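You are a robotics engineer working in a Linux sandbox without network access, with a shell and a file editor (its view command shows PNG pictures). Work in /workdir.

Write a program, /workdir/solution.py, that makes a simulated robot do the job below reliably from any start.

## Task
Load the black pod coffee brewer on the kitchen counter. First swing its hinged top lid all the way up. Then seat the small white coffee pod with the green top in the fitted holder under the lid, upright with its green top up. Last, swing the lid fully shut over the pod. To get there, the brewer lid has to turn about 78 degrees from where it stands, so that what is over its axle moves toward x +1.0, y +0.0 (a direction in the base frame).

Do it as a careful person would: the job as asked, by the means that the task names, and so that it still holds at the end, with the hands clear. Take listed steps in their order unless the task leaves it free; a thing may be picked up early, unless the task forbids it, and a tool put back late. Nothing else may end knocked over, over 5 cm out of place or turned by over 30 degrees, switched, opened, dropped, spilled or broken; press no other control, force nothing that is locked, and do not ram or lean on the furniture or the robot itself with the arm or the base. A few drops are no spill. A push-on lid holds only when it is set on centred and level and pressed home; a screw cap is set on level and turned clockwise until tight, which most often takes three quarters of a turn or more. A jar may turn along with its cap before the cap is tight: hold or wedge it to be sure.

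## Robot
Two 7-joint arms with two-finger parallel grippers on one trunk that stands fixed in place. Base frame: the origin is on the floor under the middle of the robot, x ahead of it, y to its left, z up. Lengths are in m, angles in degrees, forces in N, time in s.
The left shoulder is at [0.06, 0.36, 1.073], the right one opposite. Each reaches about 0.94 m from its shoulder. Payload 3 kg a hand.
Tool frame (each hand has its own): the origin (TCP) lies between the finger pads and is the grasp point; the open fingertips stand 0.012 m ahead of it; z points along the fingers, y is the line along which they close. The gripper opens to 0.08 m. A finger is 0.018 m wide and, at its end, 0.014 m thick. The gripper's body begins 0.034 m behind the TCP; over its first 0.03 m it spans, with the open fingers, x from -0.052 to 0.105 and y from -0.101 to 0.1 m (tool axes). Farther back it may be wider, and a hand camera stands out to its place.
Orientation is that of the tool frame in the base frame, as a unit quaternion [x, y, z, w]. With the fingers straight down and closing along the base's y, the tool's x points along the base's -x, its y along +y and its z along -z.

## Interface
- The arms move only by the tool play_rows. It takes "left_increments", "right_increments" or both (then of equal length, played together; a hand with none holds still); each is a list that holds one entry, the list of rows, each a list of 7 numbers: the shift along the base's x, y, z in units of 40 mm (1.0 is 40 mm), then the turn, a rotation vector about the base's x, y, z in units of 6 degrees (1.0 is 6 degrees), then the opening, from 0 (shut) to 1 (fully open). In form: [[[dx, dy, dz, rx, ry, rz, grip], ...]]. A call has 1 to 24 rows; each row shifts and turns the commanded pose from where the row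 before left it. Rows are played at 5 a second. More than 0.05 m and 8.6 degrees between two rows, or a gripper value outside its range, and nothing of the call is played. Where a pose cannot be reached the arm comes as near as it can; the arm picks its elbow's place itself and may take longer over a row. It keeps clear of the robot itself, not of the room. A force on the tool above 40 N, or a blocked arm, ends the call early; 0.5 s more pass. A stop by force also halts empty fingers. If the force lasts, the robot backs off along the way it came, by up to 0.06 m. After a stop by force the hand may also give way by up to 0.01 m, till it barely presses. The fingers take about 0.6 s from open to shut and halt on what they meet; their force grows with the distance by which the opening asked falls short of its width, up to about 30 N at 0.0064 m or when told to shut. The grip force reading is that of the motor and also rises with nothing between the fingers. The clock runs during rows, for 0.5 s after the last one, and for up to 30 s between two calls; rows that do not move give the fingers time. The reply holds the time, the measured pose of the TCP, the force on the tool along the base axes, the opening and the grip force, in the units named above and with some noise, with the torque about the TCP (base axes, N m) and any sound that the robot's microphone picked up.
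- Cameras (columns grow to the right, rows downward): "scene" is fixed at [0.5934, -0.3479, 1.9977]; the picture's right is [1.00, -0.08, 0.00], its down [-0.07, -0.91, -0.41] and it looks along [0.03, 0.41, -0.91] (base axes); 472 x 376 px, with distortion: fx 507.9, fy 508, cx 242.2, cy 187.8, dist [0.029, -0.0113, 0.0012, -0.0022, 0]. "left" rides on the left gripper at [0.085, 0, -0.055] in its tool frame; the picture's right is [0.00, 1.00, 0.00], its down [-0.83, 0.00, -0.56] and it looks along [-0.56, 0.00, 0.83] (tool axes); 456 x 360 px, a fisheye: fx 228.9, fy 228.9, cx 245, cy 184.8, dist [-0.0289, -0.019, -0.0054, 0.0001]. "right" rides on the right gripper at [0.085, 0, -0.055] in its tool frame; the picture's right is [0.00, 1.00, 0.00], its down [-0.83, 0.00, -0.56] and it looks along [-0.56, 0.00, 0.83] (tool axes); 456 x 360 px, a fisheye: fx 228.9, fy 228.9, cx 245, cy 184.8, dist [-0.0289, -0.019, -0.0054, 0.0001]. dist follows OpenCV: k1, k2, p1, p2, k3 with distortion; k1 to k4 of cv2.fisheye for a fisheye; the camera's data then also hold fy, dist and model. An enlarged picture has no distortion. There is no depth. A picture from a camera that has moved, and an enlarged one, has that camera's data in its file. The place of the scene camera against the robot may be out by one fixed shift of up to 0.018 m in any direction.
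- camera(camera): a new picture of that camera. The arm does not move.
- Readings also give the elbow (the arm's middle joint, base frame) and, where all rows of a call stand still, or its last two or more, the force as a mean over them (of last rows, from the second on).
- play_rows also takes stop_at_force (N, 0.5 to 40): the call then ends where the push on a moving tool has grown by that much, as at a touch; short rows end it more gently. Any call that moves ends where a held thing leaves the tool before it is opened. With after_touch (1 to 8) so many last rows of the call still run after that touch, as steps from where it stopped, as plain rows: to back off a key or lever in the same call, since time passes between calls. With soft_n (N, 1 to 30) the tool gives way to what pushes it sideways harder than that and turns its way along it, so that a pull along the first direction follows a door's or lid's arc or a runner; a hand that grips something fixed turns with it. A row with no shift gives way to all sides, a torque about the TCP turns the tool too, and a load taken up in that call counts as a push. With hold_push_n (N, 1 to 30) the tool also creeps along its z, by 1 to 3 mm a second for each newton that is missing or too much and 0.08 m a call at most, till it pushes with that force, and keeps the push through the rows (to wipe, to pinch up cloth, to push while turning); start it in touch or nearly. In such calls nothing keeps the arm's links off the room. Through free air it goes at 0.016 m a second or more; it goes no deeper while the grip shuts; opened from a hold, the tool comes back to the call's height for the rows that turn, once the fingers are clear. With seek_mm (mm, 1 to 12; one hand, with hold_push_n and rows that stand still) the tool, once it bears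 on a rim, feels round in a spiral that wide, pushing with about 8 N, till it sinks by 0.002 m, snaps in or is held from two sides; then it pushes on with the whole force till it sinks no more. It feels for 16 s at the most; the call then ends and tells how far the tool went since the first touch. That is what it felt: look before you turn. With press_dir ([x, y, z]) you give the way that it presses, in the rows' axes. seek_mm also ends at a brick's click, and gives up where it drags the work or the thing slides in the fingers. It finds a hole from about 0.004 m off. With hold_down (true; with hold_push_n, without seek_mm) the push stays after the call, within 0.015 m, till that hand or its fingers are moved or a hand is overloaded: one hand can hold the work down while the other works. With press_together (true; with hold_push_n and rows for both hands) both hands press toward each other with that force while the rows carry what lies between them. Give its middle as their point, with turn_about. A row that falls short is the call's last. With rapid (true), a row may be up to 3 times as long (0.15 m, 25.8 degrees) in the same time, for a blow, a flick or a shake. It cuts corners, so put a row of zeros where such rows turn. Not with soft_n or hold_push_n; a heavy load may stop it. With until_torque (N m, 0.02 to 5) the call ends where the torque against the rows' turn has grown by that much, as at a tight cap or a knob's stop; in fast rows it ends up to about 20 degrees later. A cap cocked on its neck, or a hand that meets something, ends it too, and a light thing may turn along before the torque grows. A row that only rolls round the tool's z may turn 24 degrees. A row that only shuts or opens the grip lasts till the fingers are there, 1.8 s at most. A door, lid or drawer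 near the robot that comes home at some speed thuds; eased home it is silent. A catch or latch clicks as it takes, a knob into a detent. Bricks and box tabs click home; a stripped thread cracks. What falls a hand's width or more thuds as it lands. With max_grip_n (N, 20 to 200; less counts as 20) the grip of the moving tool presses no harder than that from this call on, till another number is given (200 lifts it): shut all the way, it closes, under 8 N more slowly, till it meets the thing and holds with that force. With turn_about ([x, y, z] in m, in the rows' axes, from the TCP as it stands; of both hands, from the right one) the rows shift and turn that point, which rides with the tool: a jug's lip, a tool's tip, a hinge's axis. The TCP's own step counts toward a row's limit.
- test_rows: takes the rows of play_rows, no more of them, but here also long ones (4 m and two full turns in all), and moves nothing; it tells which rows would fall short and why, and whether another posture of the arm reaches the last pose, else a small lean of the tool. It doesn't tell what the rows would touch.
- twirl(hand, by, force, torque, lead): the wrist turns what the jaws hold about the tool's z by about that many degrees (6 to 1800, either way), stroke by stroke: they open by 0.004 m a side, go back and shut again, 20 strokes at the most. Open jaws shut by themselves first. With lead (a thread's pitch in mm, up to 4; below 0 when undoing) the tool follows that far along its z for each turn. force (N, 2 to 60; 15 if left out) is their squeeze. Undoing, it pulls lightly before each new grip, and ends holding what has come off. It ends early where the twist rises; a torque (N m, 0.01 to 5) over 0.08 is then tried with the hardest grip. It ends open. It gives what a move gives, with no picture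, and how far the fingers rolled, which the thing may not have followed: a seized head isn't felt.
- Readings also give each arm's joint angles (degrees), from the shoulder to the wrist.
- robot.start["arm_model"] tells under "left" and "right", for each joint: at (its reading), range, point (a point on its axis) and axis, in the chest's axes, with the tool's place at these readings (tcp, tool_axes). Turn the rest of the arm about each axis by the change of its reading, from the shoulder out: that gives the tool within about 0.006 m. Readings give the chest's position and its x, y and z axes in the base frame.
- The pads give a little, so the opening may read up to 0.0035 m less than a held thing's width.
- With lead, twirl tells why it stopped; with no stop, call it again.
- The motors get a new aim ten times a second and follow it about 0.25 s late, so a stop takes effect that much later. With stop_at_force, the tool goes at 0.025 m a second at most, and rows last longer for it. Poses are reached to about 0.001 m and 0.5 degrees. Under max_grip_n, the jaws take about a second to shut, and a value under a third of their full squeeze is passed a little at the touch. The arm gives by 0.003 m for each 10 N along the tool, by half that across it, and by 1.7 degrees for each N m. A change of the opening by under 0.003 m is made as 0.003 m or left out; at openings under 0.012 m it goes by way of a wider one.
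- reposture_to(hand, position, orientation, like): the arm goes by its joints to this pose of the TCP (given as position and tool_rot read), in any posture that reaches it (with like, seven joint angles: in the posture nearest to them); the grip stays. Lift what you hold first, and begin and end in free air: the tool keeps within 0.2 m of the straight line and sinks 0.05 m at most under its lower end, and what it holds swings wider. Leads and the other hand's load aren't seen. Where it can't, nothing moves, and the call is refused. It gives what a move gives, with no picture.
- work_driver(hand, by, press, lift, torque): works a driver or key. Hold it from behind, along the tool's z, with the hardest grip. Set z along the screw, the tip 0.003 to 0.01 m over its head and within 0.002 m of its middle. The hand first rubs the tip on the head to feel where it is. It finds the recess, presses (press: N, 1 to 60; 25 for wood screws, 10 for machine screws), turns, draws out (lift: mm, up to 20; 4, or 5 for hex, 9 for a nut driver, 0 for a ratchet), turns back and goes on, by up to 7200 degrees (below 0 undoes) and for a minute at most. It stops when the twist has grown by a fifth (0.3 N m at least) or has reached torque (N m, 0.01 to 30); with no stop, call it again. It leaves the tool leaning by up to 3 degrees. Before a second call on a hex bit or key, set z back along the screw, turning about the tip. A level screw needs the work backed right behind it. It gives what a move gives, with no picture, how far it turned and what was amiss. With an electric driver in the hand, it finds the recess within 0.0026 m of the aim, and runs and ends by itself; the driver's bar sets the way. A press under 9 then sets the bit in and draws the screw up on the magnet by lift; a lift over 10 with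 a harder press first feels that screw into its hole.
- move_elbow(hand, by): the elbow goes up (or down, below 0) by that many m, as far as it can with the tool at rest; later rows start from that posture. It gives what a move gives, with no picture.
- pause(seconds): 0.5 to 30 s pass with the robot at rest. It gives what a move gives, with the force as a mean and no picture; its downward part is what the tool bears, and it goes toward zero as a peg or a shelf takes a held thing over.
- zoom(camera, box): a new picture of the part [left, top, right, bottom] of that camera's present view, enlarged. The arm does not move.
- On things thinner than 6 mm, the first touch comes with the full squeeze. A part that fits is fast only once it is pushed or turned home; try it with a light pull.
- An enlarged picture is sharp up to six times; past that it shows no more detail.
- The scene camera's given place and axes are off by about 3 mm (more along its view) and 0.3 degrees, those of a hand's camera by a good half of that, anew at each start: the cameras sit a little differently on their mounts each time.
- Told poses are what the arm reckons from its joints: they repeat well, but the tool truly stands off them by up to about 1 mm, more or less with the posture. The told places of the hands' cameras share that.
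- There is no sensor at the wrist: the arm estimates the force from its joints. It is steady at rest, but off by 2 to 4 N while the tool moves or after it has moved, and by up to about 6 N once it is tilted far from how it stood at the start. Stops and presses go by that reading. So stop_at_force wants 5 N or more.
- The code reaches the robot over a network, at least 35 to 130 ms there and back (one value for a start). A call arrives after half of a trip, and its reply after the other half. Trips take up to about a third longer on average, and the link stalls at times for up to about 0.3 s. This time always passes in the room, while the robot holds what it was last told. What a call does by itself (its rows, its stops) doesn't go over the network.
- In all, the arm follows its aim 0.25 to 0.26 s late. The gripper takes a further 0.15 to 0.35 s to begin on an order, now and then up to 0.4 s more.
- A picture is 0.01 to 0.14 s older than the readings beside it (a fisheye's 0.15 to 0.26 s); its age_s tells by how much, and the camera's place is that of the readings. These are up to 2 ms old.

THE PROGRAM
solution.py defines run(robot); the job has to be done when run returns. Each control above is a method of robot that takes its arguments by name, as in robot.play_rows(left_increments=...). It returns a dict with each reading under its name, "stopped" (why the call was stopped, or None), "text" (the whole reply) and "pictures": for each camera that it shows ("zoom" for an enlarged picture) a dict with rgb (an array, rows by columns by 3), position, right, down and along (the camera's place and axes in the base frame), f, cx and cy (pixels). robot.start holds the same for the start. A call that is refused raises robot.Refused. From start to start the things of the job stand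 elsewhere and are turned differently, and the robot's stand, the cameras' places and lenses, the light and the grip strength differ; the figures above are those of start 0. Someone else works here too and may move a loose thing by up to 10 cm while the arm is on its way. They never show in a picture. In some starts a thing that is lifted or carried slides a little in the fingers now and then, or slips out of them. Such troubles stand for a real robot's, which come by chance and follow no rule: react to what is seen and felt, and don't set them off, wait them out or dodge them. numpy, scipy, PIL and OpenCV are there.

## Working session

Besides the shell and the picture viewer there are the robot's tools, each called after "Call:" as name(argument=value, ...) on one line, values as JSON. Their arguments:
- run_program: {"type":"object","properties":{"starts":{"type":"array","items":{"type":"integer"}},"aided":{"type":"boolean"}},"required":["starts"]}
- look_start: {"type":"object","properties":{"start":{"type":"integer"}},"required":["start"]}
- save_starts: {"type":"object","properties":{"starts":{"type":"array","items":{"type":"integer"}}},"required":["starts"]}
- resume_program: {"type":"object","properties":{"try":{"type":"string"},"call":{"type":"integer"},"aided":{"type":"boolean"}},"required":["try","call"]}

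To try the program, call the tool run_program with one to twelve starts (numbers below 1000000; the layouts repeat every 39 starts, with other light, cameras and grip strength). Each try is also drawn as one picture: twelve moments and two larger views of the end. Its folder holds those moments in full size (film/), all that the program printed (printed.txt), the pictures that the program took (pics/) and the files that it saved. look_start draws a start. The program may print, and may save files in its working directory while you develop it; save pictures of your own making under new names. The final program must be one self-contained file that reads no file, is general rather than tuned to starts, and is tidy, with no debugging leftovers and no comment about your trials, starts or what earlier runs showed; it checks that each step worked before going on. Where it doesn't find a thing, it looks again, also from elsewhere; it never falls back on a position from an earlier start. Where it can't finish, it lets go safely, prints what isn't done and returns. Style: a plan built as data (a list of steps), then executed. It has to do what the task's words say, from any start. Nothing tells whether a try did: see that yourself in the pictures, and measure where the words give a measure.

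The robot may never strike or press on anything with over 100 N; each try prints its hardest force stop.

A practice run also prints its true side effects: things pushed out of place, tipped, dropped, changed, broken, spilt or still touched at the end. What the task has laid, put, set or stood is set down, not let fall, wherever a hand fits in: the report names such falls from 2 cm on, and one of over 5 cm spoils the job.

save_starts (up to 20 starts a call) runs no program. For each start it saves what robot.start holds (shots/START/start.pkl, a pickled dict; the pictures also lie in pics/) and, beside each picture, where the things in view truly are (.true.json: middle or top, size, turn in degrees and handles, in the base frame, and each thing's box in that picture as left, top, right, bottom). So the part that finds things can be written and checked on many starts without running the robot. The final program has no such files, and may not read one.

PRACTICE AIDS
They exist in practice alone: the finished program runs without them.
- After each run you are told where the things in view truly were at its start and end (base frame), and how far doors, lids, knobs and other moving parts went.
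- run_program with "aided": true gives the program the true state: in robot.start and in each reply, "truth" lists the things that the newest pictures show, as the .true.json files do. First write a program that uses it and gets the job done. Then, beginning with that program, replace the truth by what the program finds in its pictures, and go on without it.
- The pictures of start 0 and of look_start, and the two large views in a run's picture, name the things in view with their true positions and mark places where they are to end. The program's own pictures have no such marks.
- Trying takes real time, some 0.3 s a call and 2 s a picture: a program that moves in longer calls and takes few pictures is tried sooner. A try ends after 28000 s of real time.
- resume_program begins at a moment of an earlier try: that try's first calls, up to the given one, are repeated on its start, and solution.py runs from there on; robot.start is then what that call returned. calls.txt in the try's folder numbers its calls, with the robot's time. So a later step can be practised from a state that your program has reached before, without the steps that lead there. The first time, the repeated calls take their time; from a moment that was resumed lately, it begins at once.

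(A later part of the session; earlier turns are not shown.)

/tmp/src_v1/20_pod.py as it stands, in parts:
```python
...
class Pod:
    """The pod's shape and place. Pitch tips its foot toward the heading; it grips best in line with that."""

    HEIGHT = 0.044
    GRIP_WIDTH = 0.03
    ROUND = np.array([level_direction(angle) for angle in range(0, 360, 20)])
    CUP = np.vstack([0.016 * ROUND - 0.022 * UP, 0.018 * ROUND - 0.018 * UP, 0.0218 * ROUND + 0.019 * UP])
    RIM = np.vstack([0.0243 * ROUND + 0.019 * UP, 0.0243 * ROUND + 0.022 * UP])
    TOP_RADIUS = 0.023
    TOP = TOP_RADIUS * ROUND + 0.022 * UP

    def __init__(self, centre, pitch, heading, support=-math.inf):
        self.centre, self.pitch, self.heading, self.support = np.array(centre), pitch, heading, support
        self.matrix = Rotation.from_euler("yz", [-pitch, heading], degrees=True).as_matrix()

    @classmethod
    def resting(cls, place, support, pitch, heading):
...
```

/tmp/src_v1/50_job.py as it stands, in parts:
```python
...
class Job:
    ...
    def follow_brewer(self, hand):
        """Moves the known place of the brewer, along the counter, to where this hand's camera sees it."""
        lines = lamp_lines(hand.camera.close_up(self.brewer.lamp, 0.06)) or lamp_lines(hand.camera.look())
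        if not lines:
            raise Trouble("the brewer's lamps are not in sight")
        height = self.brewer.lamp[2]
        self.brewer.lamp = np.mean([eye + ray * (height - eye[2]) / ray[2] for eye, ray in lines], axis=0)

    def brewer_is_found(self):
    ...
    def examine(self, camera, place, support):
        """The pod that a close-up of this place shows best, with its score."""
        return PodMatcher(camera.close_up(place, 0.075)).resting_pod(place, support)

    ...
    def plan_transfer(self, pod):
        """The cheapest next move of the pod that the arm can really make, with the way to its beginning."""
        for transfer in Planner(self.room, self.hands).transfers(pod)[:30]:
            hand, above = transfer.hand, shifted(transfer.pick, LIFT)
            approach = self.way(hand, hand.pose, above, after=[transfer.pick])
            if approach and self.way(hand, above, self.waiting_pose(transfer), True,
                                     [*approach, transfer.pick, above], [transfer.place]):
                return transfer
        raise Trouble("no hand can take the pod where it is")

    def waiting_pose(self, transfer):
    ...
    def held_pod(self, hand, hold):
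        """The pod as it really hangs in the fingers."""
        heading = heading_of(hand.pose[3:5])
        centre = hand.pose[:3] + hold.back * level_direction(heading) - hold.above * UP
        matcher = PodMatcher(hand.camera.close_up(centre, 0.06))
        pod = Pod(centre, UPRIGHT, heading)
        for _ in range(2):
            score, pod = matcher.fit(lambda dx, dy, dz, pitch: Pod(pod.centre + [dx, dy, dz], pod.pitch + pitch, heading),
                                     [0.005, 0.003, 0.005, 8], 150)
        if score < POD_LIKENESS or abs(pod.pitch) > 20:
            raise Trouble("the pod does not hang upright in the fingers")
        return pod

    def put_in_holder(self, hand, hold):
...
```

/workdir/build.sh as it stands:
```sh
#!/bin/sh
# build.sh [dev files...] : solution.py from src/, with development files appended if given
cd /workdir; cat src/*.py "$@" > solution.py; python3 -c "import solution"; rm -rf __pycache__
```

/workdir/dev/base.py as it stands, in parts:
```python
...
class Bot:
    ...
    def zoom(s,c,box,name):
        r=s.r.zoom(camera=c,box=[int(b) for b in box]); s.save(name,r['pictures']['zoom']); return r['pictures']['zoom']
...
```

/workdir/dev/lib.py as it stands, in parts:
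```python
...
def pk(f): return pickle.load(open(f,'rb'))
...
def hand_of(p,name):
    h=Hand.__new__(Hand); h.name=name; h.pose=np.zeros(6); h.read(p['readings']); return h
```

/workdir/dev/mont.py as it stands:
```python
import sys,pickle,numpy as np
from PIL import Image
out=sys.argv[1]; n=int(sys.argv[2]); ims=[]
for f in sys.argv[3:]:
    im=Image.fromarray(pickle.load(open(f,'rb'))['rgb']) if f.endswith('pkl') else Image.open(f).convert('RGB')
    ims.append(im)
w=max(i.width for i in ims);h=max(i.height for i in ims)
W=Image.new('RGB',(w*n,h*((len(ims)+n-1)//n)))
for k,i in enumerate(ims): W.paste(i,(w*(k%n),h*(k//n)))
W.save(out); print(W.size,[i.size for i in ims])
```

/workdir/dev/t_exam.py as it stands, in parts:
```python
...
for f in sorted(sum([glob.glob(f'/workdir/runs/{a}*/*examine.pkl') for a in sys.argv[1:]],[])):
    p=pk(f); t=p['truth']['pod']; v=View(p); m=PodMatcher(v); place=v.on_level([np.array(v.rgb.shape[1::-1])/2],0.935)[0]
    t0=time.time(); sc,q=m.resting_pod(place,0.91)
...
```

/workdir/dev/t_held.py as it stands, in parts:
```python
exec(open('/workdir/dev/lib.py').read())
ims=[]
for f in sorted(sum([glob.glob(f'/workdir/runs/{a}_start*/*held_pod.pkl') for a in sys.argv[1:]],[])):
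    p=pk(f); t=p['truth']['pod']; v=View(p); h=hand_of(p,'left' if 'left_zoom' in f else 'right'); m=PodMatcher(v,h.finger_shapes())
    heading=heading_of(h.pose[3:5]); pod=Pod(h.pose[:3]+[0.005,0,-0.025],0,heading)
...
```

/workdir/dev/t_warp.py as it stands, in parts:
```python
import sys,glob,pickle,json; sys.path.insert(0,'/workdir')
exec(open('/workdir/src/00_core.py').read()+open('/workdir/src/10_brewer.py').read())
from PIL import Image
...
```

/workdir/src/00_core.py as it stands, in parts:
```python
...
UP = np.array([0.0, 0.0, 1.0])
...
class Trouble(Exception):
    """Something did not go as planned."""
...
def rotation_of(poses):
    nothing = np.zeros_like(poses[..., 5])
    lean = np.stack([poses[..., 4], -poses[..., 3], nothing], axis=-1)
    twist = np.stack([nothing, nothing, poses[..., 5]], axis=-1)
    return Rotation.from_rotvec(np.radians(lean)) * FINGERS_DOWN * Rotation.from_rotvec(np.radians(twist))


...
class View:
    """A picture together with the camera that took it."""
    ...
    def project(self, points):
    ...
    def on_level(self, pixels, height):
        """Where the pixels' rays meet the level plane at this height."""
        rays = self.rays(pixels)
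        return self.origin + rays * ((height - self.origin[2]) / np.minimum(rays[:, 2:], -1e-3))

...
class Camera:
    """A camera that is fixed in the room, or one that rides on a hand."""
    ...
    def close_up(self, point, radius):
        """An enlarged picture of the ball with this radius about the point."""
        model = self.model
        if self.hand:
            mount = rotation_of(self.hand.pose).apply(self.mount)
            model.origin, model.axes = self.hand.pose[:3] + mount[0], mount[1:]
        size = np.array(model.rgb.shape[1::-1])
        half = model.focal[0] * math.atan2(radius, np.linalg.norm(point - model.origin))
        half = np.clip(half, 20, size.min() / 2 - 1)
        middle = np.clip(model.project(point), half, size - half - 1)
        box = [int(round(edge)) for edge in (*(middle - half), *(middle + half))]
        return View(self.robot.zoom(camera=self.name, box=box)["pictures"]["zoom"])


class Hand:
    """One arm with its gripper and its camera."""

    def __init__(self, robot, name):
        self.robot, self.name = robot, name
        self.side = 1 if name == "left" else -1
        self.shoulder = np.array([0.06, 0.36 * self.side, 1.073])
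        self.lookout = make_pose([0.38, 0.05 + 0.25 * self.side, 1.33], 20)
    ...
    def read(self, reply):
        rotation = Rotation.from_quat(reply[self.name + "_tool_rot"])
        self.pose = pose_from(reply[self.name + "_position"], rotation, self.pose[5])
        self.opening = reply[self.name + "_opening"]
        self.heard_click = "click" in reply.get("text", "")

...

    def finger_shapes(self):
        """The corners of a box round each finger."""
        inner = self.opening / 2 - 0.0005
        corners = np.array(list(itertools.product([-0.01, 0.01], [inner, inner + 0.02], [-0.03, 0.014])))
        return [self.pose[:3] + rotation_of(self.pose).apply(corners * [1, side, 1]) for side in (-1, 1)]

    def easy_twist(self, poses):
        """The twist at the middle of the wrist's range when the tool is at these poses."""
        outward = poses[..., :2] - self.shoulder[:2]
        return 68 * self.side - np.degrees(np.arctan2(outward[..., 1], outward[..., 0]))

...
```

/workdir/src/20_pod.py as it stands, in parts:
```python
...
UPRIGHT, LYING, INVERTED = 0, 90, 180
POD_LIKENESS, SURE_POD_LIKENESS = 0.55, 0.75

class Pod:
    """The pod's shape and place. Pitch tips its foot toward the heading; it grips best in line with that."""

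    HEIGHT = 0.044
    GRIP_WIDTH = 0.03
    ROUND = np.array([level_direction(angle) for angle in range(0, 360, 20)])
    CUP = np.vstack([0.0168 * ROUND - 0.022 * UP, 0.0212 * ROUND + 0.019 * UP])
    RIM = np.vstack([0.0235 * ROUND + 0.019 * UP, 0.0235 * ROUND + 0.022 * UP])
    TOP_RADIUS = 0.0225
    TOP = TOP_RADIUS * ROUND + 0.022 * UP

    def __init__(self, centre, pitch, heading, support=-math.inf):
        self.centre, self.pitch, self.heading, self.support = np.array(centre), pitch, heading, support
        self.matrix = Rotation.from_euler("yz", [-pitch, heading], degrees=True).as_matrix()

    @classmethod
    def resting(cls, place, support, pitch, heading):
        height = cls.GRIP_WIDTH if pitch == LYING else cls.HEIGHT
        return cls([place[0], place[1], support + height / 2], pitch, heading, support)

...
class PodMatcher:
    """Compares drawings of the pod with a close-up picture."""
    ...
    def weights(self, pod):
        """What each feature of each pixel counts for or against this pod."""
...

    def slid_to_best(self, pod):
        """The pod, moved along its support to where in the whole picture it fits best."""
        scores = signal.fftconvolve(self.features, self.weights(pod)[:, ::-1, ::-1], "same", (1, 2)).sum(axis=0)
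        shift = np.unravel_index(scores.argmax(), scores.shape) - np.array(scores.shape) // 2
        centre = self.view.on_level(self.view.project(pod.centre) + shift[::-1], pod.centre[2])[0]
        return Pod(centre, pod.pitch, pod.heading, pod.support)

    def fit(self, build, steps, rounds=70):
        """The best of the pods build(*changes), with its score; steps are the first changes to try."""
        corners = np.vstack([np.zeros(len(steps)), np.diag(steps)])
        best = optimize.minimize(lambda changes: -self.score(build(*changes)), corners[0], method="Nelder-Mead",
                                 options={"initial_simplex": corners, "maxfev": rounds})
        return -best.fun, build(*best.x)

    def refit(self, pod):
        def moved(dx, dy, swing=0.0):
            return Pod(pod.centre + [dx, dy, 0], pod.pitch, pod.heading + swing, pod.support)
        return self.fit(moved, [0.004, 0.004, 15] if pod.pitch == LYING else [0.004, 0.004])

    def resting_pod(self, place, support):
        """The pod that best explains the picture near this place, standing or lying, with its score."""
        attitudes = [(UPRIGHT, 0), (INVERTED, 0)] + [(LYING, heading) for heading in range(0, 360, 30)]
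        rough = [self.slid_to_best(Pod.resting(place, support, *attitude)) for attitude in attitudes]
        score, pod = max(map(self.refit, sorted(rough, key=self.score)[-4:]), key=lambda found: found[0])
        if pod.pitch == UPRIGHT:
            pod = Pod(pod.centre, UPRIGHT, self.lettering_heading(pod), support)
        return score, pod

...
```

```bash
cd /workdir && python3 - <<'E'
p='src/20_pod.py'; s=open(p).read()
a=s.index('    def slid_to_best'); b=s.index('    def fit(self')
s=s[:a]+'''    def slid_to_best(self, pod):
        """The pod, moved along its support by up to a quarter of the picture to where it fits best."""
        scores = signal.fftconvolve(self.features, self.weights(pod)[:, ::-1, ::-1], "same", (1, 2)).sum(axis=0)
        shifts = (np.indices(scores.shape).reshape(2, -1).T - np.array(scores.shape) // 2)[:, ::-1]
        near = np.linalg.norm(shifts, axis=1) < max(scores.shape) / 4
        pixel = self.view.project(pod.centre) + shifts[near][scores.ravel()[near].argmax()]
        return Pod(self.view.on_level(pixel, pod.centre[2])[0], pod.pitch, pod.heading, pod.support)

'''+s[b:]
s=s.replace('''        rough = [self.slid_to_best(Pod.resting(place, support, *attitude)) for attitude in attitudes]
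''','''        rough = [Pod.resting(place, support, *attitude) for attitude in attitudes]
        for _ in range(2):
            rough = [max(pod, self.slid_to_best(pod), key=self.score) for pod in rough]
''')
s=s.replace("POD_LIKENESS, SURE_POD_LIKENESS = 0.55, 0.75","POD_LIKENESS, SURE_POD_LIKENESS = 0.55, 0.82")
open(p,'w').write(s)
p='src/00_core.py'; s=open(p).read()
s=s.replace('''        return View(self.robot.zoom(camera=self.name, box=box)["pictures"]["zoom"])
''','''        return View(self.robot.zoom(camera=self.name, box=box)["pictures"]["zoom"])

    def finger_shapes(self):
        """The corners of a box round each finger that rides along with the camera."""
        if not self.hand:
            return []
        inner, pose = self.hand.opening / 2 - 0.0005, self.hand.pose
        corners = np.array(list(itertools.product([-0.01, 0.01], [inner, inner + 0.02], [-0.03, 0.014])))
        return [pose[:3] + rotation_of(pose).apply(corners * [1, side, 1]) for side in (-1, 1)]
''')
a=s.index('    def finger_shapes(self):\n        """The corners of a box round each finger."""'); b=s.index('    def easy_twist')
s=s[:a]+s[b:]
open(p,'w').write(s)
p='src/50_job.py'; s=open(p).read()
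s=s.replace("PodMatcher(camera.close_up(place, 0.075)).resting_pod","PodMatcher(camera.close_up(place, 0.075), camera.finger_shapes()).resting_pod")
s=s.replace("PodMatcher(hand.camera.close_up(centre, 0.06))","PodMatcher(hand.camera.close_up(centre, 0.06), hand.camera.finger_shapes())")
open(p,'w').write(s)
p='dev/lib.py'; s=open(p).read()
s+='''def fingers_of(p,name):
    if name=='scene': return []
    c=Camera.__new__(Camera); c.hand=hand_of(p,name); return c.finger_shapes()
'''
open(p,'w').write(s)
E
sed -i 's/h.finger_shapes()/fingers_of(p,h.name)/' dev/t_held.py
sed -i "s/m=PodMatcher(v); place=v.on_level(\[np.array(v.rgb.shape\[1::-1\])\/2\],0.935)\[0\]/m=PodMatcher(v,fingers_of(p,f.split('_')[-3])); place=v.on_level([np.array(v.rgb.shape[1::-1])\/2],0.935)[0]; place=np.array(t['centre'])+[0.015,-0.012,0] if np.linalg.norm(place-t['centre'])<0.1 else place/" dev/t_exam.py; python3 dev/t_exam.py 013
```

```text
013_start0/p036_left_zoom_ 0.92 0 142 [-5.6 -0.6  0. ] 0 -38.0 0.7s
013_start0/p041_right_zoom 0.84 0 142 [-3.7 -1.6  0. ] 0 -38.0 0.7s
013_start16/p029_left_zoom 0.88 0 56 [ 2.2 -2.3  0. ] 0 56.0 0.6s
013_start16/p034_right_zoo 0.87 0 56 [1.4 2.6 0. ] 0 56.0 0.5s
013_start9/p029_left_zoom_ 0.9 0 70 [2.4 2.3 0. ] 0 70.0 0.7s
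013_start9/p034_left_zoom_ 0.86 0 70 [-2.2 -0.3  0. ] 0 70.0 0.7s
013_start9/p055_left_zoom_ 0.89 90 334 [1.2 2.9 0. ] 90 153.0 0.7s
013_start9/p060_left_zoom_ 0.85 90 334 [0.3 1.  0. ] 90 153.0 0.7s
013_start9/p079_left_zoom_ 0.89 90 335 [1.  2.5 0. ] 90 63.0 0.7s
013_start9/p084_left_zoom_ 0.85 90 334 [-0.6  0.8  0. ] 90 63.0 0.7s
013_start9/p103_left_zoom_ 0.89 90 30 [-0.3  0.5  0. ] 90 -49.0 0.7s
013_start9/p104_left_zoom_ 0.65 90 305 [115.1 572.7   0. ] 90 -49.0 0.6s
013_start9/p105_left_zoom_ 0.78 90 218 [317.4 592.2   0. ] 90 -49.0 0.6s
013_start9/p114_left_zoom_ 0.89 90 31 [-0.5  1.6  0. ] 90 -49.0 0.6s
013_start9/p120_right_zoom 0.97 90 30 [-0.8 -0.8  0. ] 90 -49.0 0.6s
```

```bash
cd /workdir && cat > /tmp/t4.py <<'E'
exec(open('/workdir/dev/lib.py').read())
D=[]
for f in sorted(glob.glob('/workdir/runs/013*/*examine.pkl')):
    p=pk(f); t=p['truth']['pod']; v=View(p); m=PodMatcher(v,fingers_of(p,f.split('_')[-3]))
    if 'p104' in f or 'p105' in f: continue
    D.append((m,m.resting_pod(np.array(t['centre']),0.91)[1]))
R=Pod.ROUND
def ev(a):
    Pod.CUP=np.vstack([a[0]*R-0.022*UP,a[1]*R+0.019*UP]); Pod.RIM=np.vstack([a[2]*R+0.019*UP,a[2]*R+0.022*UP]); Pod.TOP=a[3]*R+0.022*UP
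    return np.round([m.refit(p)[0] for m,p in D],2)
for a in ([.0168,.0212,.0235,.0225],[.0168,.0212,.0243,.023],[.0168,.0212,.0243,.0243],[.0172,.0217,.0243,.0235],[.0175,.022,.025,.0243]): r=ev(a); print(a,r,r.mean())
E
python3 /tmp/t4.py
```

```text
[0.0168, 0.0212, 0.0235, 0.0225] [0.92 0.84 0.89 0.88 0.9  0.87 0.9  0.85 0.89 0.85 0.89 0.89 0.97] 0.8876923076923079
[0.0168, 0.0212, 0.0243, 0.023] [0.93 0.83 0.94 0.87 0.94 0.88 0.93 0.86 0.93 0.87 0.91 0.9  0.97] 0.9046153846153846
[0.0168, 0.0212, 0.0243, 0.0243] [0.88 0.8  0.9  0.85 0.89 0.83 0.91 0.87 0.91 0.88 0.89 0.88 0.97] 0.8815384615384617
[0.0172, 0.0217, 0.0243, 0.0235] [0.91 0.82 0.94 0.86 0.93 0.87 0.94 0.91 0.94 0.91 0.91 0.91 0.97] 0.9092307692307693
[0.0175, 0.022, 0.025, 0.0243] [0.81 0.77 0.89 0.81 0.89 0.85 0.92 0.92 0.92 0.93 0.9  0.89 0.95] 0.8807692307692309
```

```bash
cd /workdir && python3 - <<'E'
p='src/20_pod.py'; s=open(p).read()
s=s.replace("0.0168 * ROUND - 0.022 * UP, 0.0212 * ROUND","0.017 * ROUND - 0.022 * UP, 0.0214 * ROUND").replace("0.0235 * ROUND","0.0243 * ROUND").replace("TOP_RADIUS = 0.0225","TOP_RADIUS = 0.023")
s=s.replace("POD_LIKENESS, SURE_POD_LIKENESS = 0.55, 0.82","POD_LIKENESS, SURE_POD_LIKENESS = 0.6, 0.82")
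open(p,'w').write(s)
p='src/50_job.py'; s=open(p).read()
s=s.replace('''        """Moves the known place of the brewer, along the counter, to where this hand's camera sees it."""''','''        """Moves the known place of the brewer along the counter, if this hand's camera clearly sees it elsewhere."""''')
s=s.replace('''        self.brewer.lamp = np.mean([eye + ray * (height - eye[2]) / ray[2] for eye, ray in lines], axis=0)
''','''        seen = np.mean([eye + ray * (height - eye[2]) / ray[2] for eye, ray in lines], axis=0)
        if np.linalg.norm(seen - self.brewer.lamp) > 0.008:
            self.brewer.lamp = seen
''')
s=s.replace('''        """The pod as it really hangs in the fingers."""''','''        """The pod as it hangs in the fingers: between how it was taken and how it looks."""''')
s=s.replace('''            raise Trouble("the pod does not hang upright in the fingers")
        return pod
''','''            raise Trouble("the pod does not hang upright in the fingers")
        return Pod((centre + pod.centre) / 2, pod.pitch if abs(pod.pitch) > 8 else UPRIGHT, heading)
''')
s=s.replace('''                return transfer
        raise Trouble("no hand can take the pod where it is")''','''                return transfer
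        self.false_pods.append(pod.centre)
        raise Trouble("no hand can take the pod where it is")''')
open(p,'w').write(s)
E
./build.sh dev/spy.py dev/main.py
```

```text
(no output)
```

Call:
run_program(starts=[26,22,35,31,38,25,3,13,17,10,7,8], aided=true)

```text
start 26: the program ran to its end; ended at 178 s after 113 calls; force stops 0; side effects: none; picture: runs/014_start26/film.png
truly, at the start (base frame, m): brewer lid middle [0.785, -0.12, 1.173], turned to -0.0 degrees (shut 0.0, open 80.0); decaf coffee pod middle [0.876, 0.28, 0.932], turned -84.0 degrees
truly, at the end (base frame, m): brewer lid middle [0.785, -0.12, 1.173], turned to -0.0 degrees (shut 0.0, open 80.0); decaf coffee pod middle [0.784, -0.12, 1.132], turned 179.0 degrees; brew button middle [0.726, -0.16, 1.132], slid to -0.0 (shut 0.0, open 0.003); cup size dial middle [0.723, -0.078, 1.132], turned to 60.0 degrees (shut 0.0, open 120.0)
truly, parts that move: brewer lid turns from 0 (shut) to 80 (open) degrees: -0 at the start, -0 to 80 on the way, -0 at the end; brew button slides from 0 (shut) to 3 (open) mm: -0 at the start, -0 to -0 on the way, -0 at the end; cup size dial turns from 0 (shut) to 120 (open) degrees: 60 at the start, 60 to 60 on the way, 60 at the end; dishwasher start button slides from 0 (shut) to 3 (open) mm: -0 at the start, -0 to -0 on the way, -0 at the end; dishwasher dial turns from 0 (shut) to 120 (open) degrees: 0 at the start, 0 to 0 on the way, 0 at the end; bug lamp switch turns from 0 (shut) to 40 (open) degrees: -0 at the start, -0 to -0 on the way, -0 at the end; radio tuning knob turns from 0 (shut) to 240 (open) degrees: 40 at the start, 40 to 40 on the way, 40 at the end; bug lamp tray slides from 0 (shut) to 60 (open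) mm: 0 at the start, 0 to 0 on the way, 0 at the end
# plan_transfer: 6.2 l spot pick t40 h31 tw149 place t40 h-30 tw210 pitch0
# plan_transfer: 1.2 r SEAT pick t35 h50 tw-50 place t35 h-1 tw1 pitch0
seat the pod upright in the holder: the pod is no longer where it was seen
# plan_transfer: 1.0 r SEAT pick t35 h59 tw-59 place t35 h-1 tw1 pitch0
Done: the pod is seated and the lid is shut.

start 22: the program ran to its end; ended at 289 s after 179 calls; force stops 0; side effects: none; picture: runs/014_start22/film.png
truly, at the start (base frame, m): brewer lid middle [0.785, -0.17, 1.173], turned to -0.0 degrees (shut 0.0, open 80.0); decaf coffee pod middle [0.866, 0.211, 0.932], turned 174.0 degrees; brew button middle [0.726, -0.21, 1.132], slid to -0.0 (shut 0.0, open 0.003); cup size dial middle [0.722, -0.128, 1.132], turned to 60.0 degrees (shut 0.0, open 120.0)
truly, at the end (base frame, m): brewer lid middle [0.785, -0.17, 1.173], turned to -0.0 degrees (shut 0.0, open 80.0); decaf coffee pod middle [0.786, -0.164, 1.132], turned 104.0 degrees; brew button middle [0.726, -0.21, 1.132], slid to -0.0 (shut 0.0, open 0.003); cup size dial middle [0.723, -0.128, 1.132], turned to 60.0 degrees (shut 0.0, open 120.0)
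truly, parts that move: brewer lid turns from 0 (shut) to 80 (open) degrees: -0 at the start, -0 to 80 on the way, -0 at the end; brew button slides from 0 (shut) to 3 (open) mm: -0 at the start, -0 to -0 on the way, -0 at the end; cup size dial turns from 0 (shut) to 120 (open) degrees: 60 at the start, 60 to 60 on the way, 60 at the end; dishwasher start button slides from 0 (shut) to 3 (open) mm: -0 at the start, -0 to -0 on the way, -0 at the end; dishwasher dial turns from 0 (shut) to 120 (open) degrees: 0 at the start, 0 to 0 on the way, 0 at the end; bug lamp switch turns from 0 (shut) to 40 (open) degrees: -0 at the start, -0 to -0 on the way, -0 at the end; bug lamp tray slides from 0 (shut) to 60 (open) mm: 0 at the start, 0 to 0 on the way, 0 at the end; radio tuning knob turns from 0 (shut) to 240 (open) degrees: 40 at the start, 40 to 40 on the way, 40 at the end
# plan_transfer: 6.5 l spot pick t40 h61 tw-61 place t40 h-30 tw30 pitch0
seat the pod upright in the holder: the left hand did not arrive (stopped in row 20 (left hand): the held thing left the tool; the commanded pose is now the measured one)
# plan_transfer: 3.2 l spot pick t5 h39 tw-39 place t5 h-60 tw60 pitch90
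# plan_transfer: 4.1 l spot pick t20 h40 tw-40 place t20 h-45 tw45 pitch90
seat the pod upright in the holder: the left hand did not arrive (stopped in row 6 (left hand): the held thing left the tool; the commanded pose is now the measured one)
# plan_transfer: 4.3 l spot pick t20 h-50 tw230 place t20 h105 tw75 pitch90
# plan_transfer: 0.9 r SEAT pick t50 h15 tw-195 place t40 h-0 tw0 pitch0
seat the pod upright in the holder: the right hand did not arrive (stopped in row 6 (right hand): the held thing left the tool; the commanded pose is now the measured one)
# plan_transfer: 1.3 r SEAT pick t50 h49 tw-229 place t40 h-0 tw0 pitch0
Done: the pod is seated and the lid is shut.

start 35: the program ran to its end; ended at 221 s after 141 calls; force stops 0; side effects: none; picture: runs/014_start35/film.png
truly, at the start (base frame, m): brewer lid middle [0.785, -0.17, 1.173], turned to -0.0 degrees (shut 0.0, open 80.0); decaf coffee pod middle [0.877, 0.235, 0.932], turned -104.0 degrees; brew button middle [0.726, -0.21, 1.132], slid to -0.0 (shut 0.0, open 0.003); cup size dial middle [0.722, -0.128, 1.132], turned to 60.0 degrees (shut 0.0, open 120.0)
truly, at the end (base frame, m): brewer lid middle [0.785, -0.17, 1.173], turned to -0.0 degrees (shut 0.0, open 80.0); decaf coffee pod middle [0.788, -0.166, 1.132], turned 93.0 degrees; brew button middle [0.726, -0.21, 1.132], slid to -0.0 (shut 0.0, open 0.003); cup size dial middle [0.723, -0.128, 1.132], turned to 60.0 degrees (shut 0.0, open 120.0)
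truly, parts that move: brewer lid turns from 0 (shut) to 80 (open) degrees: -0 at the start, -0 to 80 on the way, -0 at the end; brew button slides from 0 (shut) to 3 (open) mm: -0 at the start, -0 to -0 on the way, -0 at the end; cup size dial turns from 0 (shut) to 120 (open) degrees: 60 at the start, 60 to 60 on the way, 60 at the end; dishwasher start button slides from 0 (shut) to 3 (open) mm: -0 at the start, -0 to -0 on the way, -0 at the end; dishwasher dial turns from 0 (shut) to 120 (open) degrees: 0 at the start, 0 to 0 on the way, 0 at the end; bug lamp switch turns from 0 (shut) to 40 (open) degrees: -0 at the start, -0 to -0 on the way, -0 at the end; radio tuning knob turns from 0 (shut) to 240 (open) degrees: 40 at the start, 40 to 40 on the way, 40 at the end; bug lamp tray slides from 0 (shut) to 60 (open) mm: 0 at the start, 0 to 0 on the way, 0 at the end
# plan_transfer: 6.0 l spot pick t30 h53 tw-53 place t30 h-45 tw45 pitch0
seat the pod upright in the holder: the left hand did not arrive (stopped in row 7 (left hand): the held thing left the tool; the commanded pose is now the measured one)
# plan_transfer: 4.1 l spot pick t20 h-48 tw48 place t20 h30 tw-30 pitch90
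seat the pod upright in the holder: the hand met something on its way down to the pod
# plan_transfer: 3.9 l spot pick t20 h-48 tw48 place t20 h30 tw-30 pitch90
# plan_transfer: 0.7 r SEAT pick t50 h30 tw-210 place t40 h-0 tw0 pitch0
Done: the pod is seated and the lid is shut.

start 31: the program ran to its end; ended at 156 s after 95 calls; force stops 0; side effects: none; picture: runs/014_start31/film.png
truly, at the start (base frame, m): brewer lid middle [0.835, -0.17, 1.173], turned to -0.0 degrees (shut 0.0, open 80.0); decaf coffee pod middle [0.831, 0.271, 0.932], turned -1.0 degrees
truly, at the end (base frame, m): brewer lid middle [0.835, -0.17, 1.173], turned to -0.0 degrees (shut 0.0, open 80.0); decaf coffee pod middle [0.838, -0.173, 1.132], turned -90.0 degrees; brew button middle [0.776, -0.21, 1.132], slid to -0.0 (shut 0.0, open 0.003); cup size dial middle [0.772, -0.128, 1.132], turned to 60.0 degrees (shut 0.0, open 120.0)
truly, parts that move: brewer lid turns from 0 (shut) to 80 (open) degrees: -0 at the start, -0 to 80 on the way, -0 at the end; brew button slides from 0 (shut) to 3 (open) mm: -0 at the start, -0 to -0 on the way, -0 at the end; cup size dial turns from 0 (shut) to 120 (open) degrees: 60 at the start, 60 to 60 on the way, 60 at the end; dishwasher start button slides from 0 (shut) to 3 (open) mm: -0 at the start, -0 to -0 on the way, -0 at the end; dishwasher dial turns from 0 (shut) to 120 (open) degrees: 0 at the start, 0 to 0 on the way, 0 at the end; bug lamp switch turns from 0 (shut) to 40 (open) degrees: -0 at the start, -0 to -0 on the way, -0 at the end; radio tuning knob turns from 0 (shut) to 240 (open) degrees: 40 at the start, 40 to 40 on the way, 40 at the end; towel chest top drawer slides from 0 (shut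) to 370 (open) mm: 0 at the start, 0 to 0 on the way, 0 at the end
# plan_transfer: 4.6 l spot pick t50 h12 tw168 place t50 h-30 tw210 pitch0
# plan_transfer: 1.1 r SEAT pick t40 h61 tw-61 place t40 h-1 tw1 pitch0
Done: the pod is seated and the lid is shut.

start 38: the program ran to its end; ended at 118 s after 71 calls; force stops 0; side effects: none; picture: runs/014_start38/film.png
truly, at the start (base frame, m): brewer lid middle [0.785, -0.07, 1.173], turned to -0.0 degrees (shut 0.0, open 80.0); decaf coffee pod middle [0.779, 0.392, 0.932], turned -78.0 degrees
truly, at the end (base frame, m): brewer lid middle [0.786, -0.07, 1.173], turned to -0.0 degrees (shut 0.0, open 80.0); decaf coffee pod middle [0.783, -0.076, 1.132], turned -94.0 degrees; brew button middle [0.726, -0.11, 1.132], slid to -0.0 (shut 0.0, open 0.003); cup size dial middle [0.723, -0.028, 1.132], turned to 60.0 degrees (shut 0.0, open 120.0)
truly, parts that move: brewer lid turns from 0 (shut) to 80 (open) degrees: -0 at the start, -0 to 80 on the way, -0 at the end; brew button slides from 0 (shut) to 3 (open) mm: -0 at the start, -0 to -0 on the way, -0 at the end; cup size dial turns from 0 (shut) to 120 (open) degrees: 60 at the start, 60 to 60 on the way, 60 at the end; dishwasher start button slides from 0 (shut) to 3 (open) mm: -0 at the start, -0 to -0 on the way, -0 at the end; dishwasher dial turns from 0 (shut) to 120 (open) degrees: 0 at the start, 0 to 0 on the way, 0 at the end; bug lamp switch turns from 0 (shut) to 40 (open) degrees: -0 at the start, -0 to -0 on the way, -0 at the end; radio tuning knob turns from 0 (shut) to 240 (open) degrees: 40 at the start, 40 to 40 on the way, 40 at the end; towel chest top drawer slides from 0 (shut) to 370 (open)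 mm: 0 at the start, 0 to 0 on the way, 0 at the end
# plan_transfer: 3.4 l SEAT pick t40 h24 tw-24 place t40 h-5 tw5 pitch0
Done: the pod is seated and the lid is shut.

start 25: the program ran to its end; ended at 146 s after 93 calls; force stops 0; side effects: none; picture: runs/014_start25/film.png
truly, at the start (base frame, m): brewer lid middle [0.785, -0.17, 1.173], turned to -0.0 degrees (shut 0.0, open 80.0); decaf coffee pod middle [0.762, 0.281, 0.932], turned -149.0 degrees; brew button middle [0.726, -0.21, 1.132], slid to -0.0 (shut 0.0, open 0.003); cup size dial middle [0.722, -0.128, 1.132], turned to 60.0 degrees (shut 0.0, open 120.0)
truly, at the end (base frame, m): brewer lid middle [0.785, -0.17, 1.173], turned to -0.0 degrees (shut 0.0, open 80.0); decaf coffee pod middle [0.787, -0.171, 1.132], turned 87.0 degrees; brew button middle [0.726, -0.21, 1.132], slid to -0.0 (shut 0.0, open 0.003); cup size dial middle [0.722, -0.128, 1.132], turned to 60.0 degrees (shut 0.0, open 120.0)
truly, parts that move: brewer lid turns from 0 (shut) to 80 (open) degrees: -0 at the start, -0 to 80 on the way, -0 at the end; brew button slides from 0 (shut) to 3 (open) mm: -0 at the start, -0 to -0 on the way, -0 at the end; cup size dial turns from 0 (shut) to 120 (open) degrees: 60 at the start, 60 to 60 on the way, 60 at the end; dishwasher start button slides from 0 (shut) to 3 (open) mm: -0 at the start, -0 to -0 on the way, -0 at the end; dishwasher dial turns from 0 (shut) to 120 (open) degrees: 0 at the start, 0 to 0 on the way, 0 at the end; bug lamp switch turns from 0 (shut) to 40 (open) degrees: -0 at the start, -0 to -0 on the way, -0 at the end; radio tuning knob turns from 0 (shut) to 240 (open) degrees: 40 at the start, 40 to 40 on the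 way, 40 at the end; towel chest top drawer slides from 0 (shut) to 370 (open) mm: 0 at the start, 0 to 0 on the way, 0 at the end
# plan_transfer: 3.5 l spot pick t20 h32 tw-32 place t20 h-45 tw45 pitch0
# plan_transfer: 0.9 r SEAT pick t35 h46 tw-46 place t35 h-0 tw0 pitch0
Done: the pod is seated and the lid is shut.

start 3: the program ran to its end; ended at 80 s after 122 calls; force stops 0; side effects: none; picture: runs/014_start3/film.png
truly, at the start (base frame, m): brewer lid middle [0.835, -0.12, 1.173], turned to -0.0 degrees (shut 0.0, open 80.0); decaf coffee pod middle [0.79, 0.037, 0.932], turned -144.0 degrees
truly, at the end (base frame, m): brewer lid middle [0.835, -0.12, 1.173], turned to -0.0 degrees (shut 0.0, open 80.0); decaf coffee pod middle [0.79, 0.037, 0.932], turned -144.0 degrees; brew button middle [0.776, -0.16, 1.132], slid to -0.0 (shut 0.0, open 0.003)
truly, parts that move: brewer lid turns from 0 (shut) to 80 (open) degrees: -0 at the start, -0 to -0 on the way, -0 at the end; brew button slides from 0 (shut) to 3 (open) mm: -0 at the start, -0 to -0 on the way, -0 at the end; cup size dial turns from 0 (shut) to 120 (open) degrees: 60 at the start, 60 to 60 on the way, 60 at the end
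find the brewer: the brewer is not in sight
find the brewer: the brewer is not in sight
find the brewer: the brewer is not in sight
Not done: find the brewer; swing the lid all the way up; seat the pod upright in the holder; swing the lid fully shut

start 13: the program ran to its end; ended at 112 s after 75 calls; force stops 0; side effects: none; picture: runs/014_start13/film.png
truly, at the start (base frame, m): brewer lid middle [0.785, -0.12, 1.173], turned to -0.0 degrees (shut 0.0, open 80.0); decaf coffee pod middle [0.787, 0.029, 0.932], turned -43.0 degrees; brew button middle [0.726, -0.16, 1.132], slid to -0.0 (shut 0.0, open 0.003)
truly, at the end (base frame, m): brewer lid middle [0.786, -0.12, 1.173], turned to -0.0 degrees (shut 0.0, open 80.0); decaf coffee pod middle [0.783, -0.122, 1.132], turned -2.0 degrees; brew button middle [0.726, -0.16, 1.132], slid to -0.0 (shut 0.0, open 0.003); cup size dial middle [0.723, -0.078, 1.132], turned to 60.0 degrees (shut 0.0, open 120.0)
truly, parts that move: brewer lid turns from 0 (shut) to 80 (open) degrees: -0 at the start, -0 to 80 on the way, -0 at the end; brew button slides from 0 (shut) to 3 (open) mm: -0 at the start, -0 to -0 on the way, -0 at the end; cup size dial turns from 0 (shut) to 120 (open) degrees: 60 at the start, 60 to 60 on the way, 60 at the end; dishwasher start button slides from 0 (shut) to 3 (open) mm: -0 at the start, -0 to -0 on the way, -0 at the end; dishwasher dial turns from 0 (shut) to 120 (open) degrees: 0 at the start, 0 to 0 on the way, 0 at the end; bug lamp switch turns from 0 (shut) to 40 (open) degrees: -0 at the start, -0 to -0 on the way, -0 at the end; bug lamp tray slides from 0 (shut) to 60 (open) mm: 0 at the start, 0 to 0 on the way, 0 at the end
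# plan_transfer: 2.7 r SEAT pick t40 h-42 tw42 place t40 h-0 tw0 pitch0
Done: the pod is seated and the lid is shut.

start 17: the program ran to its end; ended at 146 s after 97 calls; force stops 0; side effects: none; picture: runs/014_start17/film.png
truly, at the start (base frame, m): brewer lid middle [0.785, -0.12, 1.173], turned to -0.0 degrees (shut 0.0, open 80.0); decaf coffee pod middle [0.814, 0.045, 0.932], turned 119.0 degrees; brew button middle [0.726, -0.16, 1.132], slid to -0.0 (shut 0.0, open 0.003); cup size dial middle [0.722, -0.078, 1.132], turned to 60.0 degrees (shut 0.0, open 120.0)
truly, at the end (base frame, m): brewer lid middle [0.786, -0.12, 1.173], turned to -0.0 degrees (shut 0.0, open 80.0); decaf coffee pod middle [0.778, -0.117, 1.132], turned 103.0 degrees; brew button middle [0.726, -0.16, 1.132], slid to -0.0 (shut 0.0, open 0.003); cup size dial middle [0.723, -0.078, 1.132], turned to 60.0 degrees (shut 0.0, open 120.0)
truly, parts that move: brewer lid turns from 0 (shut) to 80 (open) degrees: -0 at the start, -0 to 80 on the way, -0 at the end; brew button slides from 0 (shut) to 3 (open) mm: -0 at the start, -0 to -0 on the way, -0 at the end; cup size dial turns from 0 (shut) to 120 (open) degrees: 60 at the start, 60 to 60 on the way, 60 at the end; dishwasher start button slides from 0 (shut) to 3 (open) mm: -0 at the start, -0 to -0 on the way, -0 at the end; dishwasher dial turns from 0 (shut) to 120 (open) degrees: 0 at the start, 0 to 0 on the way, 0 at the end; bug lamp switch turns from 0 (shut) to 40 (open) degrees: -0 at the start, -0 to -0 on the way, -0 at the end; bug lamp tray slides from 0 (shut) to 60 (open) mm: 0 at the start, 0 to 0 on the way, 0 at the end; radio tuning knob turns from 0 (shut) to 240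 (open) degrees: 40 at the start, 40 to 40 on the way, 40 at the end
# plan_transfer: 3.8 l spot pick t30 h-60 tw60 place t30 h-45 tw45 pitch0
seat the pod upright in the holder: the left hand did not arrive (stopped in row 3 (left hand): the held thing left the tool; the commanded pose is now the measured one)
# plan_transfer: 1.0 r SEAT pick t40 h50 tw-50 place t40 h-1 tw1 pitch0
Done: the pod is seated and the lid is shut.

start 10: the program ran to its end; ended at 156 s after 116 calls; force stops 0; side effects: none; picture: runs/014_start10/film.png
truly, at the start (base frame, m): brewer lid middle [0.735, -0.07, 1.173], turned to -0.0 degrees (shut 0.0, open 80.0); decaf coffee pod middle [0.721, 0.05, 0.932], turned 21.0 degrees
truly, at the end (base frame, m): brewer lid middle [0.735, -0.07, 1.173], turned to -0.0 degrees (shut 0.0, open 80.0); decaf coffee pod middle [0.735, -0.071, 1.132], turned 90.0 degrees; brew button middle [0.676, -0.11, 1.132], slid to -0.0 (shut 0.0, open 0.003); cup size dial middle [0.672, -0.028, 1.132], turned to 60.0 degrees (shut 0.0, open 120.0)
truly, parts that move: brewer lid turns from 0 (shut) to 80 (open) degrees: -0 at the start, -0 to 80 on the way, -0 at the end; brew button slides from 0 (shut) to 3 (open) mm: -0 at the start, -0 to -0 on the way, -0 at the end; cup size dial turns from 0 (shut) to 120 (open) degrees: 60 at the start, 60 to 60 on the way, 60 at the end; dishwasher start button slides from 0 (shut) to 3 (open) mm: -0 at the start, -0 to -0 on the way, -0 at the end; dishwasher dial turns from 0 (shut) to 120 (open) degrees: 0 at the start, 0 to 0 on the way, 0 at the end; bug lamp switch turns from 0 (shut) to 40 (open) degrees: -0 at the start, -0 to -0 on the way, -0 at the end; bug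 lamp tray slides from 0 (shut) to 60 (open) mm: 0 at the start, 0 to 0 on the way, 0 at the end
# plan_transfer: 1.6 l SEAT pick t35 h-68 tw68 place t35 h-1 tw1 pitch0
# plan_transfer: 1.5 l SEAT pick t35 h-74 tw74 place t35 h-1 tw1 pitch0
# plan_transfer: 1.6 l SEAT pick t35 h-74 tw74 place t35 h-1 tw1 pitch0
seat the pod upright in the holder: the left hand did not arrive (stopped in row 16 (left hand): the held thing left the tool; the commanded pose is now the measured one)
# plan_transfer: 1.0 l SEAT pick t40 h-18 tw18 place t40 h-1 tw1 pitch0
Done: the pod is seated and the lid is shut.

start 7: the program ran to its end; ended at 149 s after 104 calls; force stops 0; side effects: none; picture: runs/014_start7/film.png
truly, at the start (base frame, m): brewer lid middle [0.785, -0.07, 1.173], turned to -0.0 degrees (shut 0.0, open 80.0); decaf coffee pod middle [0.877, 0.185, 0.932], turned 69.0 degrees
truly, at the end (base frame, m): brewer lid middle [0.785, -0.07, 1.173], turned to -0.0 degrees (shut 0.0, open 80.0); decaf coffee pod middle [0.786, -0.07, 1.132], turned 83.0 degrees; brew button middle [0.726, -0.11, 1.132], slid to -0.0 (shut 0.0, open 0.003); cup size dial middle [0.722, -0.028, 1.132], turned to 60.0 degrees (shut 0.0, open 120.0)
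truly, parts that move: brewer lid turns from 0 (shut) to 80 (open) degrees: -0 at the start, -0 to 80 on the way, -0 at the end; brew button slides from 0 (shut) to 3 (open) mm: -0 at the start, -0 to -0 on the way, -0 at the end; cup size dial turns from 0 (shut) to 120 (open) degrees: 60 at the start, 60 to 60 on the way, 60 at the end; dishwasher start button slides from 0 (shut) to 3 (open) mm: -0 at the start, -0 to -0 on the way, -0 at the end; dishwasher dial turns from 0 (shut) to 120 (open) degrees: 0 at the start, 0 to 0 on the way, 0 at the end; bug lamp switch turns from 0 (shut) to 40 (open) degrees: -0 at the start, -0 to -0 on the way, -0 at the end; bug lamp tray slides from 0 (shut) to 60 (open) mm: 0 at the start, 0 to 0 on the way, 0 at the end; radio tuning knob turns from 0 (shut) to 240 (open) degrees: 40 at the start, 40 to 40 on the way, 40 at the end
# plan_transfer: 1.3 l SEAT pick t40 h-21 tw21 place t40 h-6 tw6 pitch0
seat the pod upright in the holder: the pod is not in the hand
# plan_transfer: 2.2 l SEAT pick t40 h-28 tw28 place t40 h-6 tw6 pitch0
Done: the pod is seated and the lid is shut.

start 8: the program ran to its end; ended at 107 s after 69 calls; force stops 0; side effects: none; picture: runs/014_start8/film.png
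truly, at the start (base frame, m): brewer lid middle [0.785, -0.12, 1.173], turned to -0.0 degrees (shut 0.0, open 80.0); decaf coffee pod middle [0.673, 0.032, 0.932], turned -101.0 degrees; brew button middle [0.726, -0.16, 1.132], slid to -0.0 (shut 0.0, open 0.003)
truly, at the end (base frame, m): brewer lid middle [0.785, -0.12, 1.173], turned to -0.0 degrees (shut 0.0, open 80.0); decaf coffee pod middle [0.787, -0.126, 1.132], turned -90.0 degrees; brew button middle [0.726, -0.16, 1.132], slid to -0.0 (shut 0.0, open 0.003); cup size dial middle [0.722, -0.078, 1.132], turned to 60.0 degrees (shut 0.0, open 120.0)
truly, parts that move: brewer lid turns from 0 (shut) to 80 (open) degrees: -0 at the start, -0 to 80 on the way, -0 at the end; brew button slides from 0 (shut) to 3 (open) mm: -0 at the start, -0 to -0 on the way, -0 at the end; cup size dial turns from 0 (shut) to 120 (open) degrees: 60 at the start, 60 to 60 on the way, 60 at the end; dishwasher start button slides from 0 (shut) to 3 (open) mm: -0 at the start, -0 to -0 on the way, -0 at the end; dishwasher dial turns from 0 (shut) to 120 (open) degrees: 0 at the start, 0 to 0 on the way, 0 at the end; bug lamp switch turns from 0 (shut) to 40 (open) degrees: -0 at the start, -0 to -0 on the way, -0 at the end; dishwasher door turns from 0 (shut) to 90 (open) degrees: 0 at the start, 0 to 0 on the way, 0 at the end
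# plan_transfer: 1.2 r SEAT pick t35 h-11 tw11 place t35 h-1 tw1 pitch0
Done: the pod is seated and the lid is shut.
```

```bash
cd /workdir; ls runs/014_start3/*.pkl | head -8; python3 dev/mont.py /tmp/o.png 3 $(ls runs/014_start3/*.pkl | head -6); for s in 26 35 7 10; do echo == $s; grep '^#' runs/014_start$s/log.txt | grep -v 'face_handle\|follow_b' | cut -c1-150; done
```

```text
runs/014_start3/p004_right_zoom.pkl
runs/014_start3/p005_right_zoom.pkl
runs/014_start3/p006_right_zoom.pkl
runs/014_start3/p009_left_zoom.pkl
runs/014_start3/p010_left_zoom.pkl
runs/014_start3/p011_left_zoom.pkl
runs/014_start3/p014_right_zoom.pkl
runs/014_start3/p015_right_zoom.pkl
(1368, 912) [(456, 456), (456, 456), (456, 456), (456, 456), (456, 456), (456, 456)]
== 26
# examine: left 0.93 pitch 0 h 97 at [0.882 0.279 0.933] err [ 5.8 -1.4  0.6] tilt 0 yaw -84.0
# plan_transfer: 6.2 l spot pick t40 h31 tw149 place t40 h-30 tw210 pitch0
# examine: left 0.90 pitch 0 h 97 at [0.875 0.279 0.933] err [-1.1 -1.3  0.6] tilt 0 yaw -84.0
# examine: left 0.93 pitch 0 h 62 at [0.725 0.112 0.933] err [ 3.8 -2.2  0.6] tilt 0 yaw -118.0
# plan_transfer: 1.2 r SEAT pick t35 h50 tw-50 place t35 h-1 tw1 pitch0
# examine: right 0.53 pitch 0 h 117 at [0.676 0.176 0.933] err [ 6.7 -3.   0.6] tilt 0 yaw -122.0
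# examine: left 0.93 pitch 0 h 59 at [0.673 0.177 0.933] err [ 3.5 -1.7  0.6] tilt 0 yaw -122.0
# plan_transfer: 1.0 r SEAT pick t35 h59 tw-59 place t35 h-1 tw1 pitch0
# examine: right 0.92 pitch 0 h 58 at [0.671 0.179 0.933] err [2.  0.3 0.6] tilt 0 yaw -122.0
# held_pod: pitch 0 h -1 at [ 0.764 -0.121  1.202] err [0.1 0.2 1.1] tilt 1 yaw 179.0
# put_in_holder: lid (80.0, [0.845, -0.12, 1.172]) pod ([0.784, -0.12, 1.132], 0, 179.0)
== 35
# examine: left 0.90 pitch 0 h 77 at [0.873 0.233 0.932] err [-3.6 -2.   0.4] tilt 0 yaw -104.0
# plan_transfer: 6.0 l spot pick t30 h53 tw-53 place t30 h-45 tw45 pitch0
# examine: left 0.86 pitch 0 h 77 at [0.877 0.233 0.932] err [ 0.2 -2.   0.4] tilt 0 yaw -104.0
# examine: left 0.93 pitch 90 h 312 at [0.79  0.258 0.925] err [-3.7 -1.3  0.4] tilt 90 yaw -139.0
# plan_transfer: 4.1 l spot pick t20 h-48 tw48 place t20 h30 tw-30 pitch90
# examine: left 0.91 pitch 90 h 311 at [0.793 0.259 0.925] err [-1.4  0.2  0.4] tilt 90 yaw -139.0
# examine: left 0.94 pitch 90 h 312 at [0.791 0.258 0.925] err [-3.5 -1.3  0.4] tilt 90 yaw -139.0
# plan_transfer: 3.9 l spot pick t20 h-48 tw48 place t20 h30 tw-30 pitch90
# examine: left 0.91 pitch 90 h 311 at [0.793 0.259 0.925] err [-0.8  0.   0.4] tilt 90 yaw -139.0
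# examine: left 0.90 pitch 90 h 30 at [0.764 0.188 0.925] err [-3.8 -2.1  0.4] tilt 90 yaw -60.0
# plan_transfer: 0.7 r SEAT pick t50 h30 tw-210 place t40 h-0 tw0 pitch0
# examine: right 0.95 pitch 90 h 30 at [0.768 0.19  0.925] err [0.1 0.1 0.4] tilt 90 yaw -60.0
# held_pod: pitch 0 h -0 at [ 0.766 -0.17   1.2  ] err [-0.9  0.8  0.8] tilt 1 yaw 89.0
# put_in_holder: lid (79.1, [0.845, -0.17, 1.172]) pod ([0.788, -0.166, 1.132], 0, 93.0)
== 7
# examine: left 0.94 pitch 0 h 69 at [0.877 0.182 0.932] err [-0.3 -3.5 -0.1] tilt 0 yaw 69.0
# plan_transfer: 1.3 l SEAT pick t40 h-21 tw21 place t40 h-6 tw6 pitch0
# examine: left 0.95 pitch 0 h 69 at [0.878 0.182 0.932] err [ 0.6 -3.4 -0.1] tilt 0 yaw 69.0
# examine: left 0.94 pitch 0 h 74 at [0.923 0.111 0.932] err [-0.7 -3.7 -0.1] tilt 0 yaw 74.0
# plan_transfer: 2.2 l SEAT pick t40 h-28 tw28 place t40 h-6 tw6 pitch0
# examine: left 0.94 pitch 0 h 75 at [0.923 0.112 0.932] err [-1.  -3.2 -0.1] tilt 0 yaw 74.0
# held_pod: pitch 0 h -6 at [ 0.765 -0.073  1.201] err [ 0.3 -0.5  0.9] tilt 0 yaw 82.0
# put_in_holder: lid (79.6, [0.845, -0.07, 1.172]) pod ([0.786, -0.07, 1.132], 0, 83.0)
== 10
# examine: left 0.90 pitch 0 h -158 at [0.712 0.052 0.933] err [-9.2  2.1  1.1] tilt 0 yaw 21.0
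# plan_transfer: 1.6 l SEAT pick t35 h-68 tw68 place t35 h-1 tw1 pitch0
# examine: left 0.79 pitch 0 h -164 at [0.769 0.068 0.933] err [-12.8   0.5   1.1] tilt 0 yaw 19.0
# plan_transfer: 1.5 l SEAT pick t35 h-74 tw74 place t35 h-1 tw1 pitch0
# examine: left 0.81 pitch 0 h -164 at [0.789 0.074 0.933] err [-4.4  2.6  1.1] tilt 0 yaw 18.0
# plan_transfer: 1.6 l SEAT pick t35 h-74 tw74 place t35 h-1 tw1 pitch0
# examine: left 0.80 pitch 0 h -158 at [0.789 0.074 0.933] err [-3.6  3.1  1.1] tilt 0 yaw 18.0
# examine: left 0.81 pitch 0 h 72 at [ 0.671 -0.019  1.183] err [-15.8  10.7   1.1] tilt 0 yaw 72.0
# examine: left 0.73 pitch 90 h 165 at [0.514 0.247 0.926] err [-172.5  277.1 -255.9] tilt 0 yaw 72.0
# examine: left 0.62 pitch 90 h 304 at [0.745 0.724 0.926] err [  58.4  754.  -255.9] tilt 0 yaw 72.0
# examine: left 0.70 pitch 90 h 171 at [ 0.746 -0.355  0.926] err [  58.7 -325.1 -255.9] tilt 0 yaw 72.0
# examine: left 0.77 pitch 90 h 245 at [1.014 0.865 0.926] err [ 327.1  895.5 -255.9] tilt 0 yaw 72.0
# examine: right 0.33 pitch 90 h 280 at [0.56  0.362 0.926] err [-127.1  391.9 -255.9] tilt 0 yaw 72.0
# examine: right 0.63 pitch 90 h 206 at [1.281 0.307 0.926] err [ 594.4  336.5 -255.9] tilt 0 yaw 72.0
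# examine: right 0.81 pitch 90 h 230 at [0.965 0.779 0.926] err [ 278.3  809.1 -255.9] tilt 0 yaw 72.0
# examine: scene 0.93 pitch 0 h 72 at [ 0.672 -0.033  1.183] err [-14.9  -2.9   1.1] tilt 0 yaw 72.0
# plan_transfer: 1.0 l SEAT pick t40 h-18 tw18 place t40 h-1 tw1 pitch0
# examine: left 0.80 pitch 0 h 67 at [ 0.681 -0.031  1.183] err [-5.8 -1.1  1.1] tilt 0 yaw 72.0
# held_pod: pitch 0 h -1 at [ 0.714 -0.074  1.199] err [-3.6 -0.7  0.1] tilt 0 yaw 90.0
# put_in_holder: lid (80.0, [0.795, -0.07, 1.172]) pod ([0.735, -0.071, 1.132], 0, 90.0)
```

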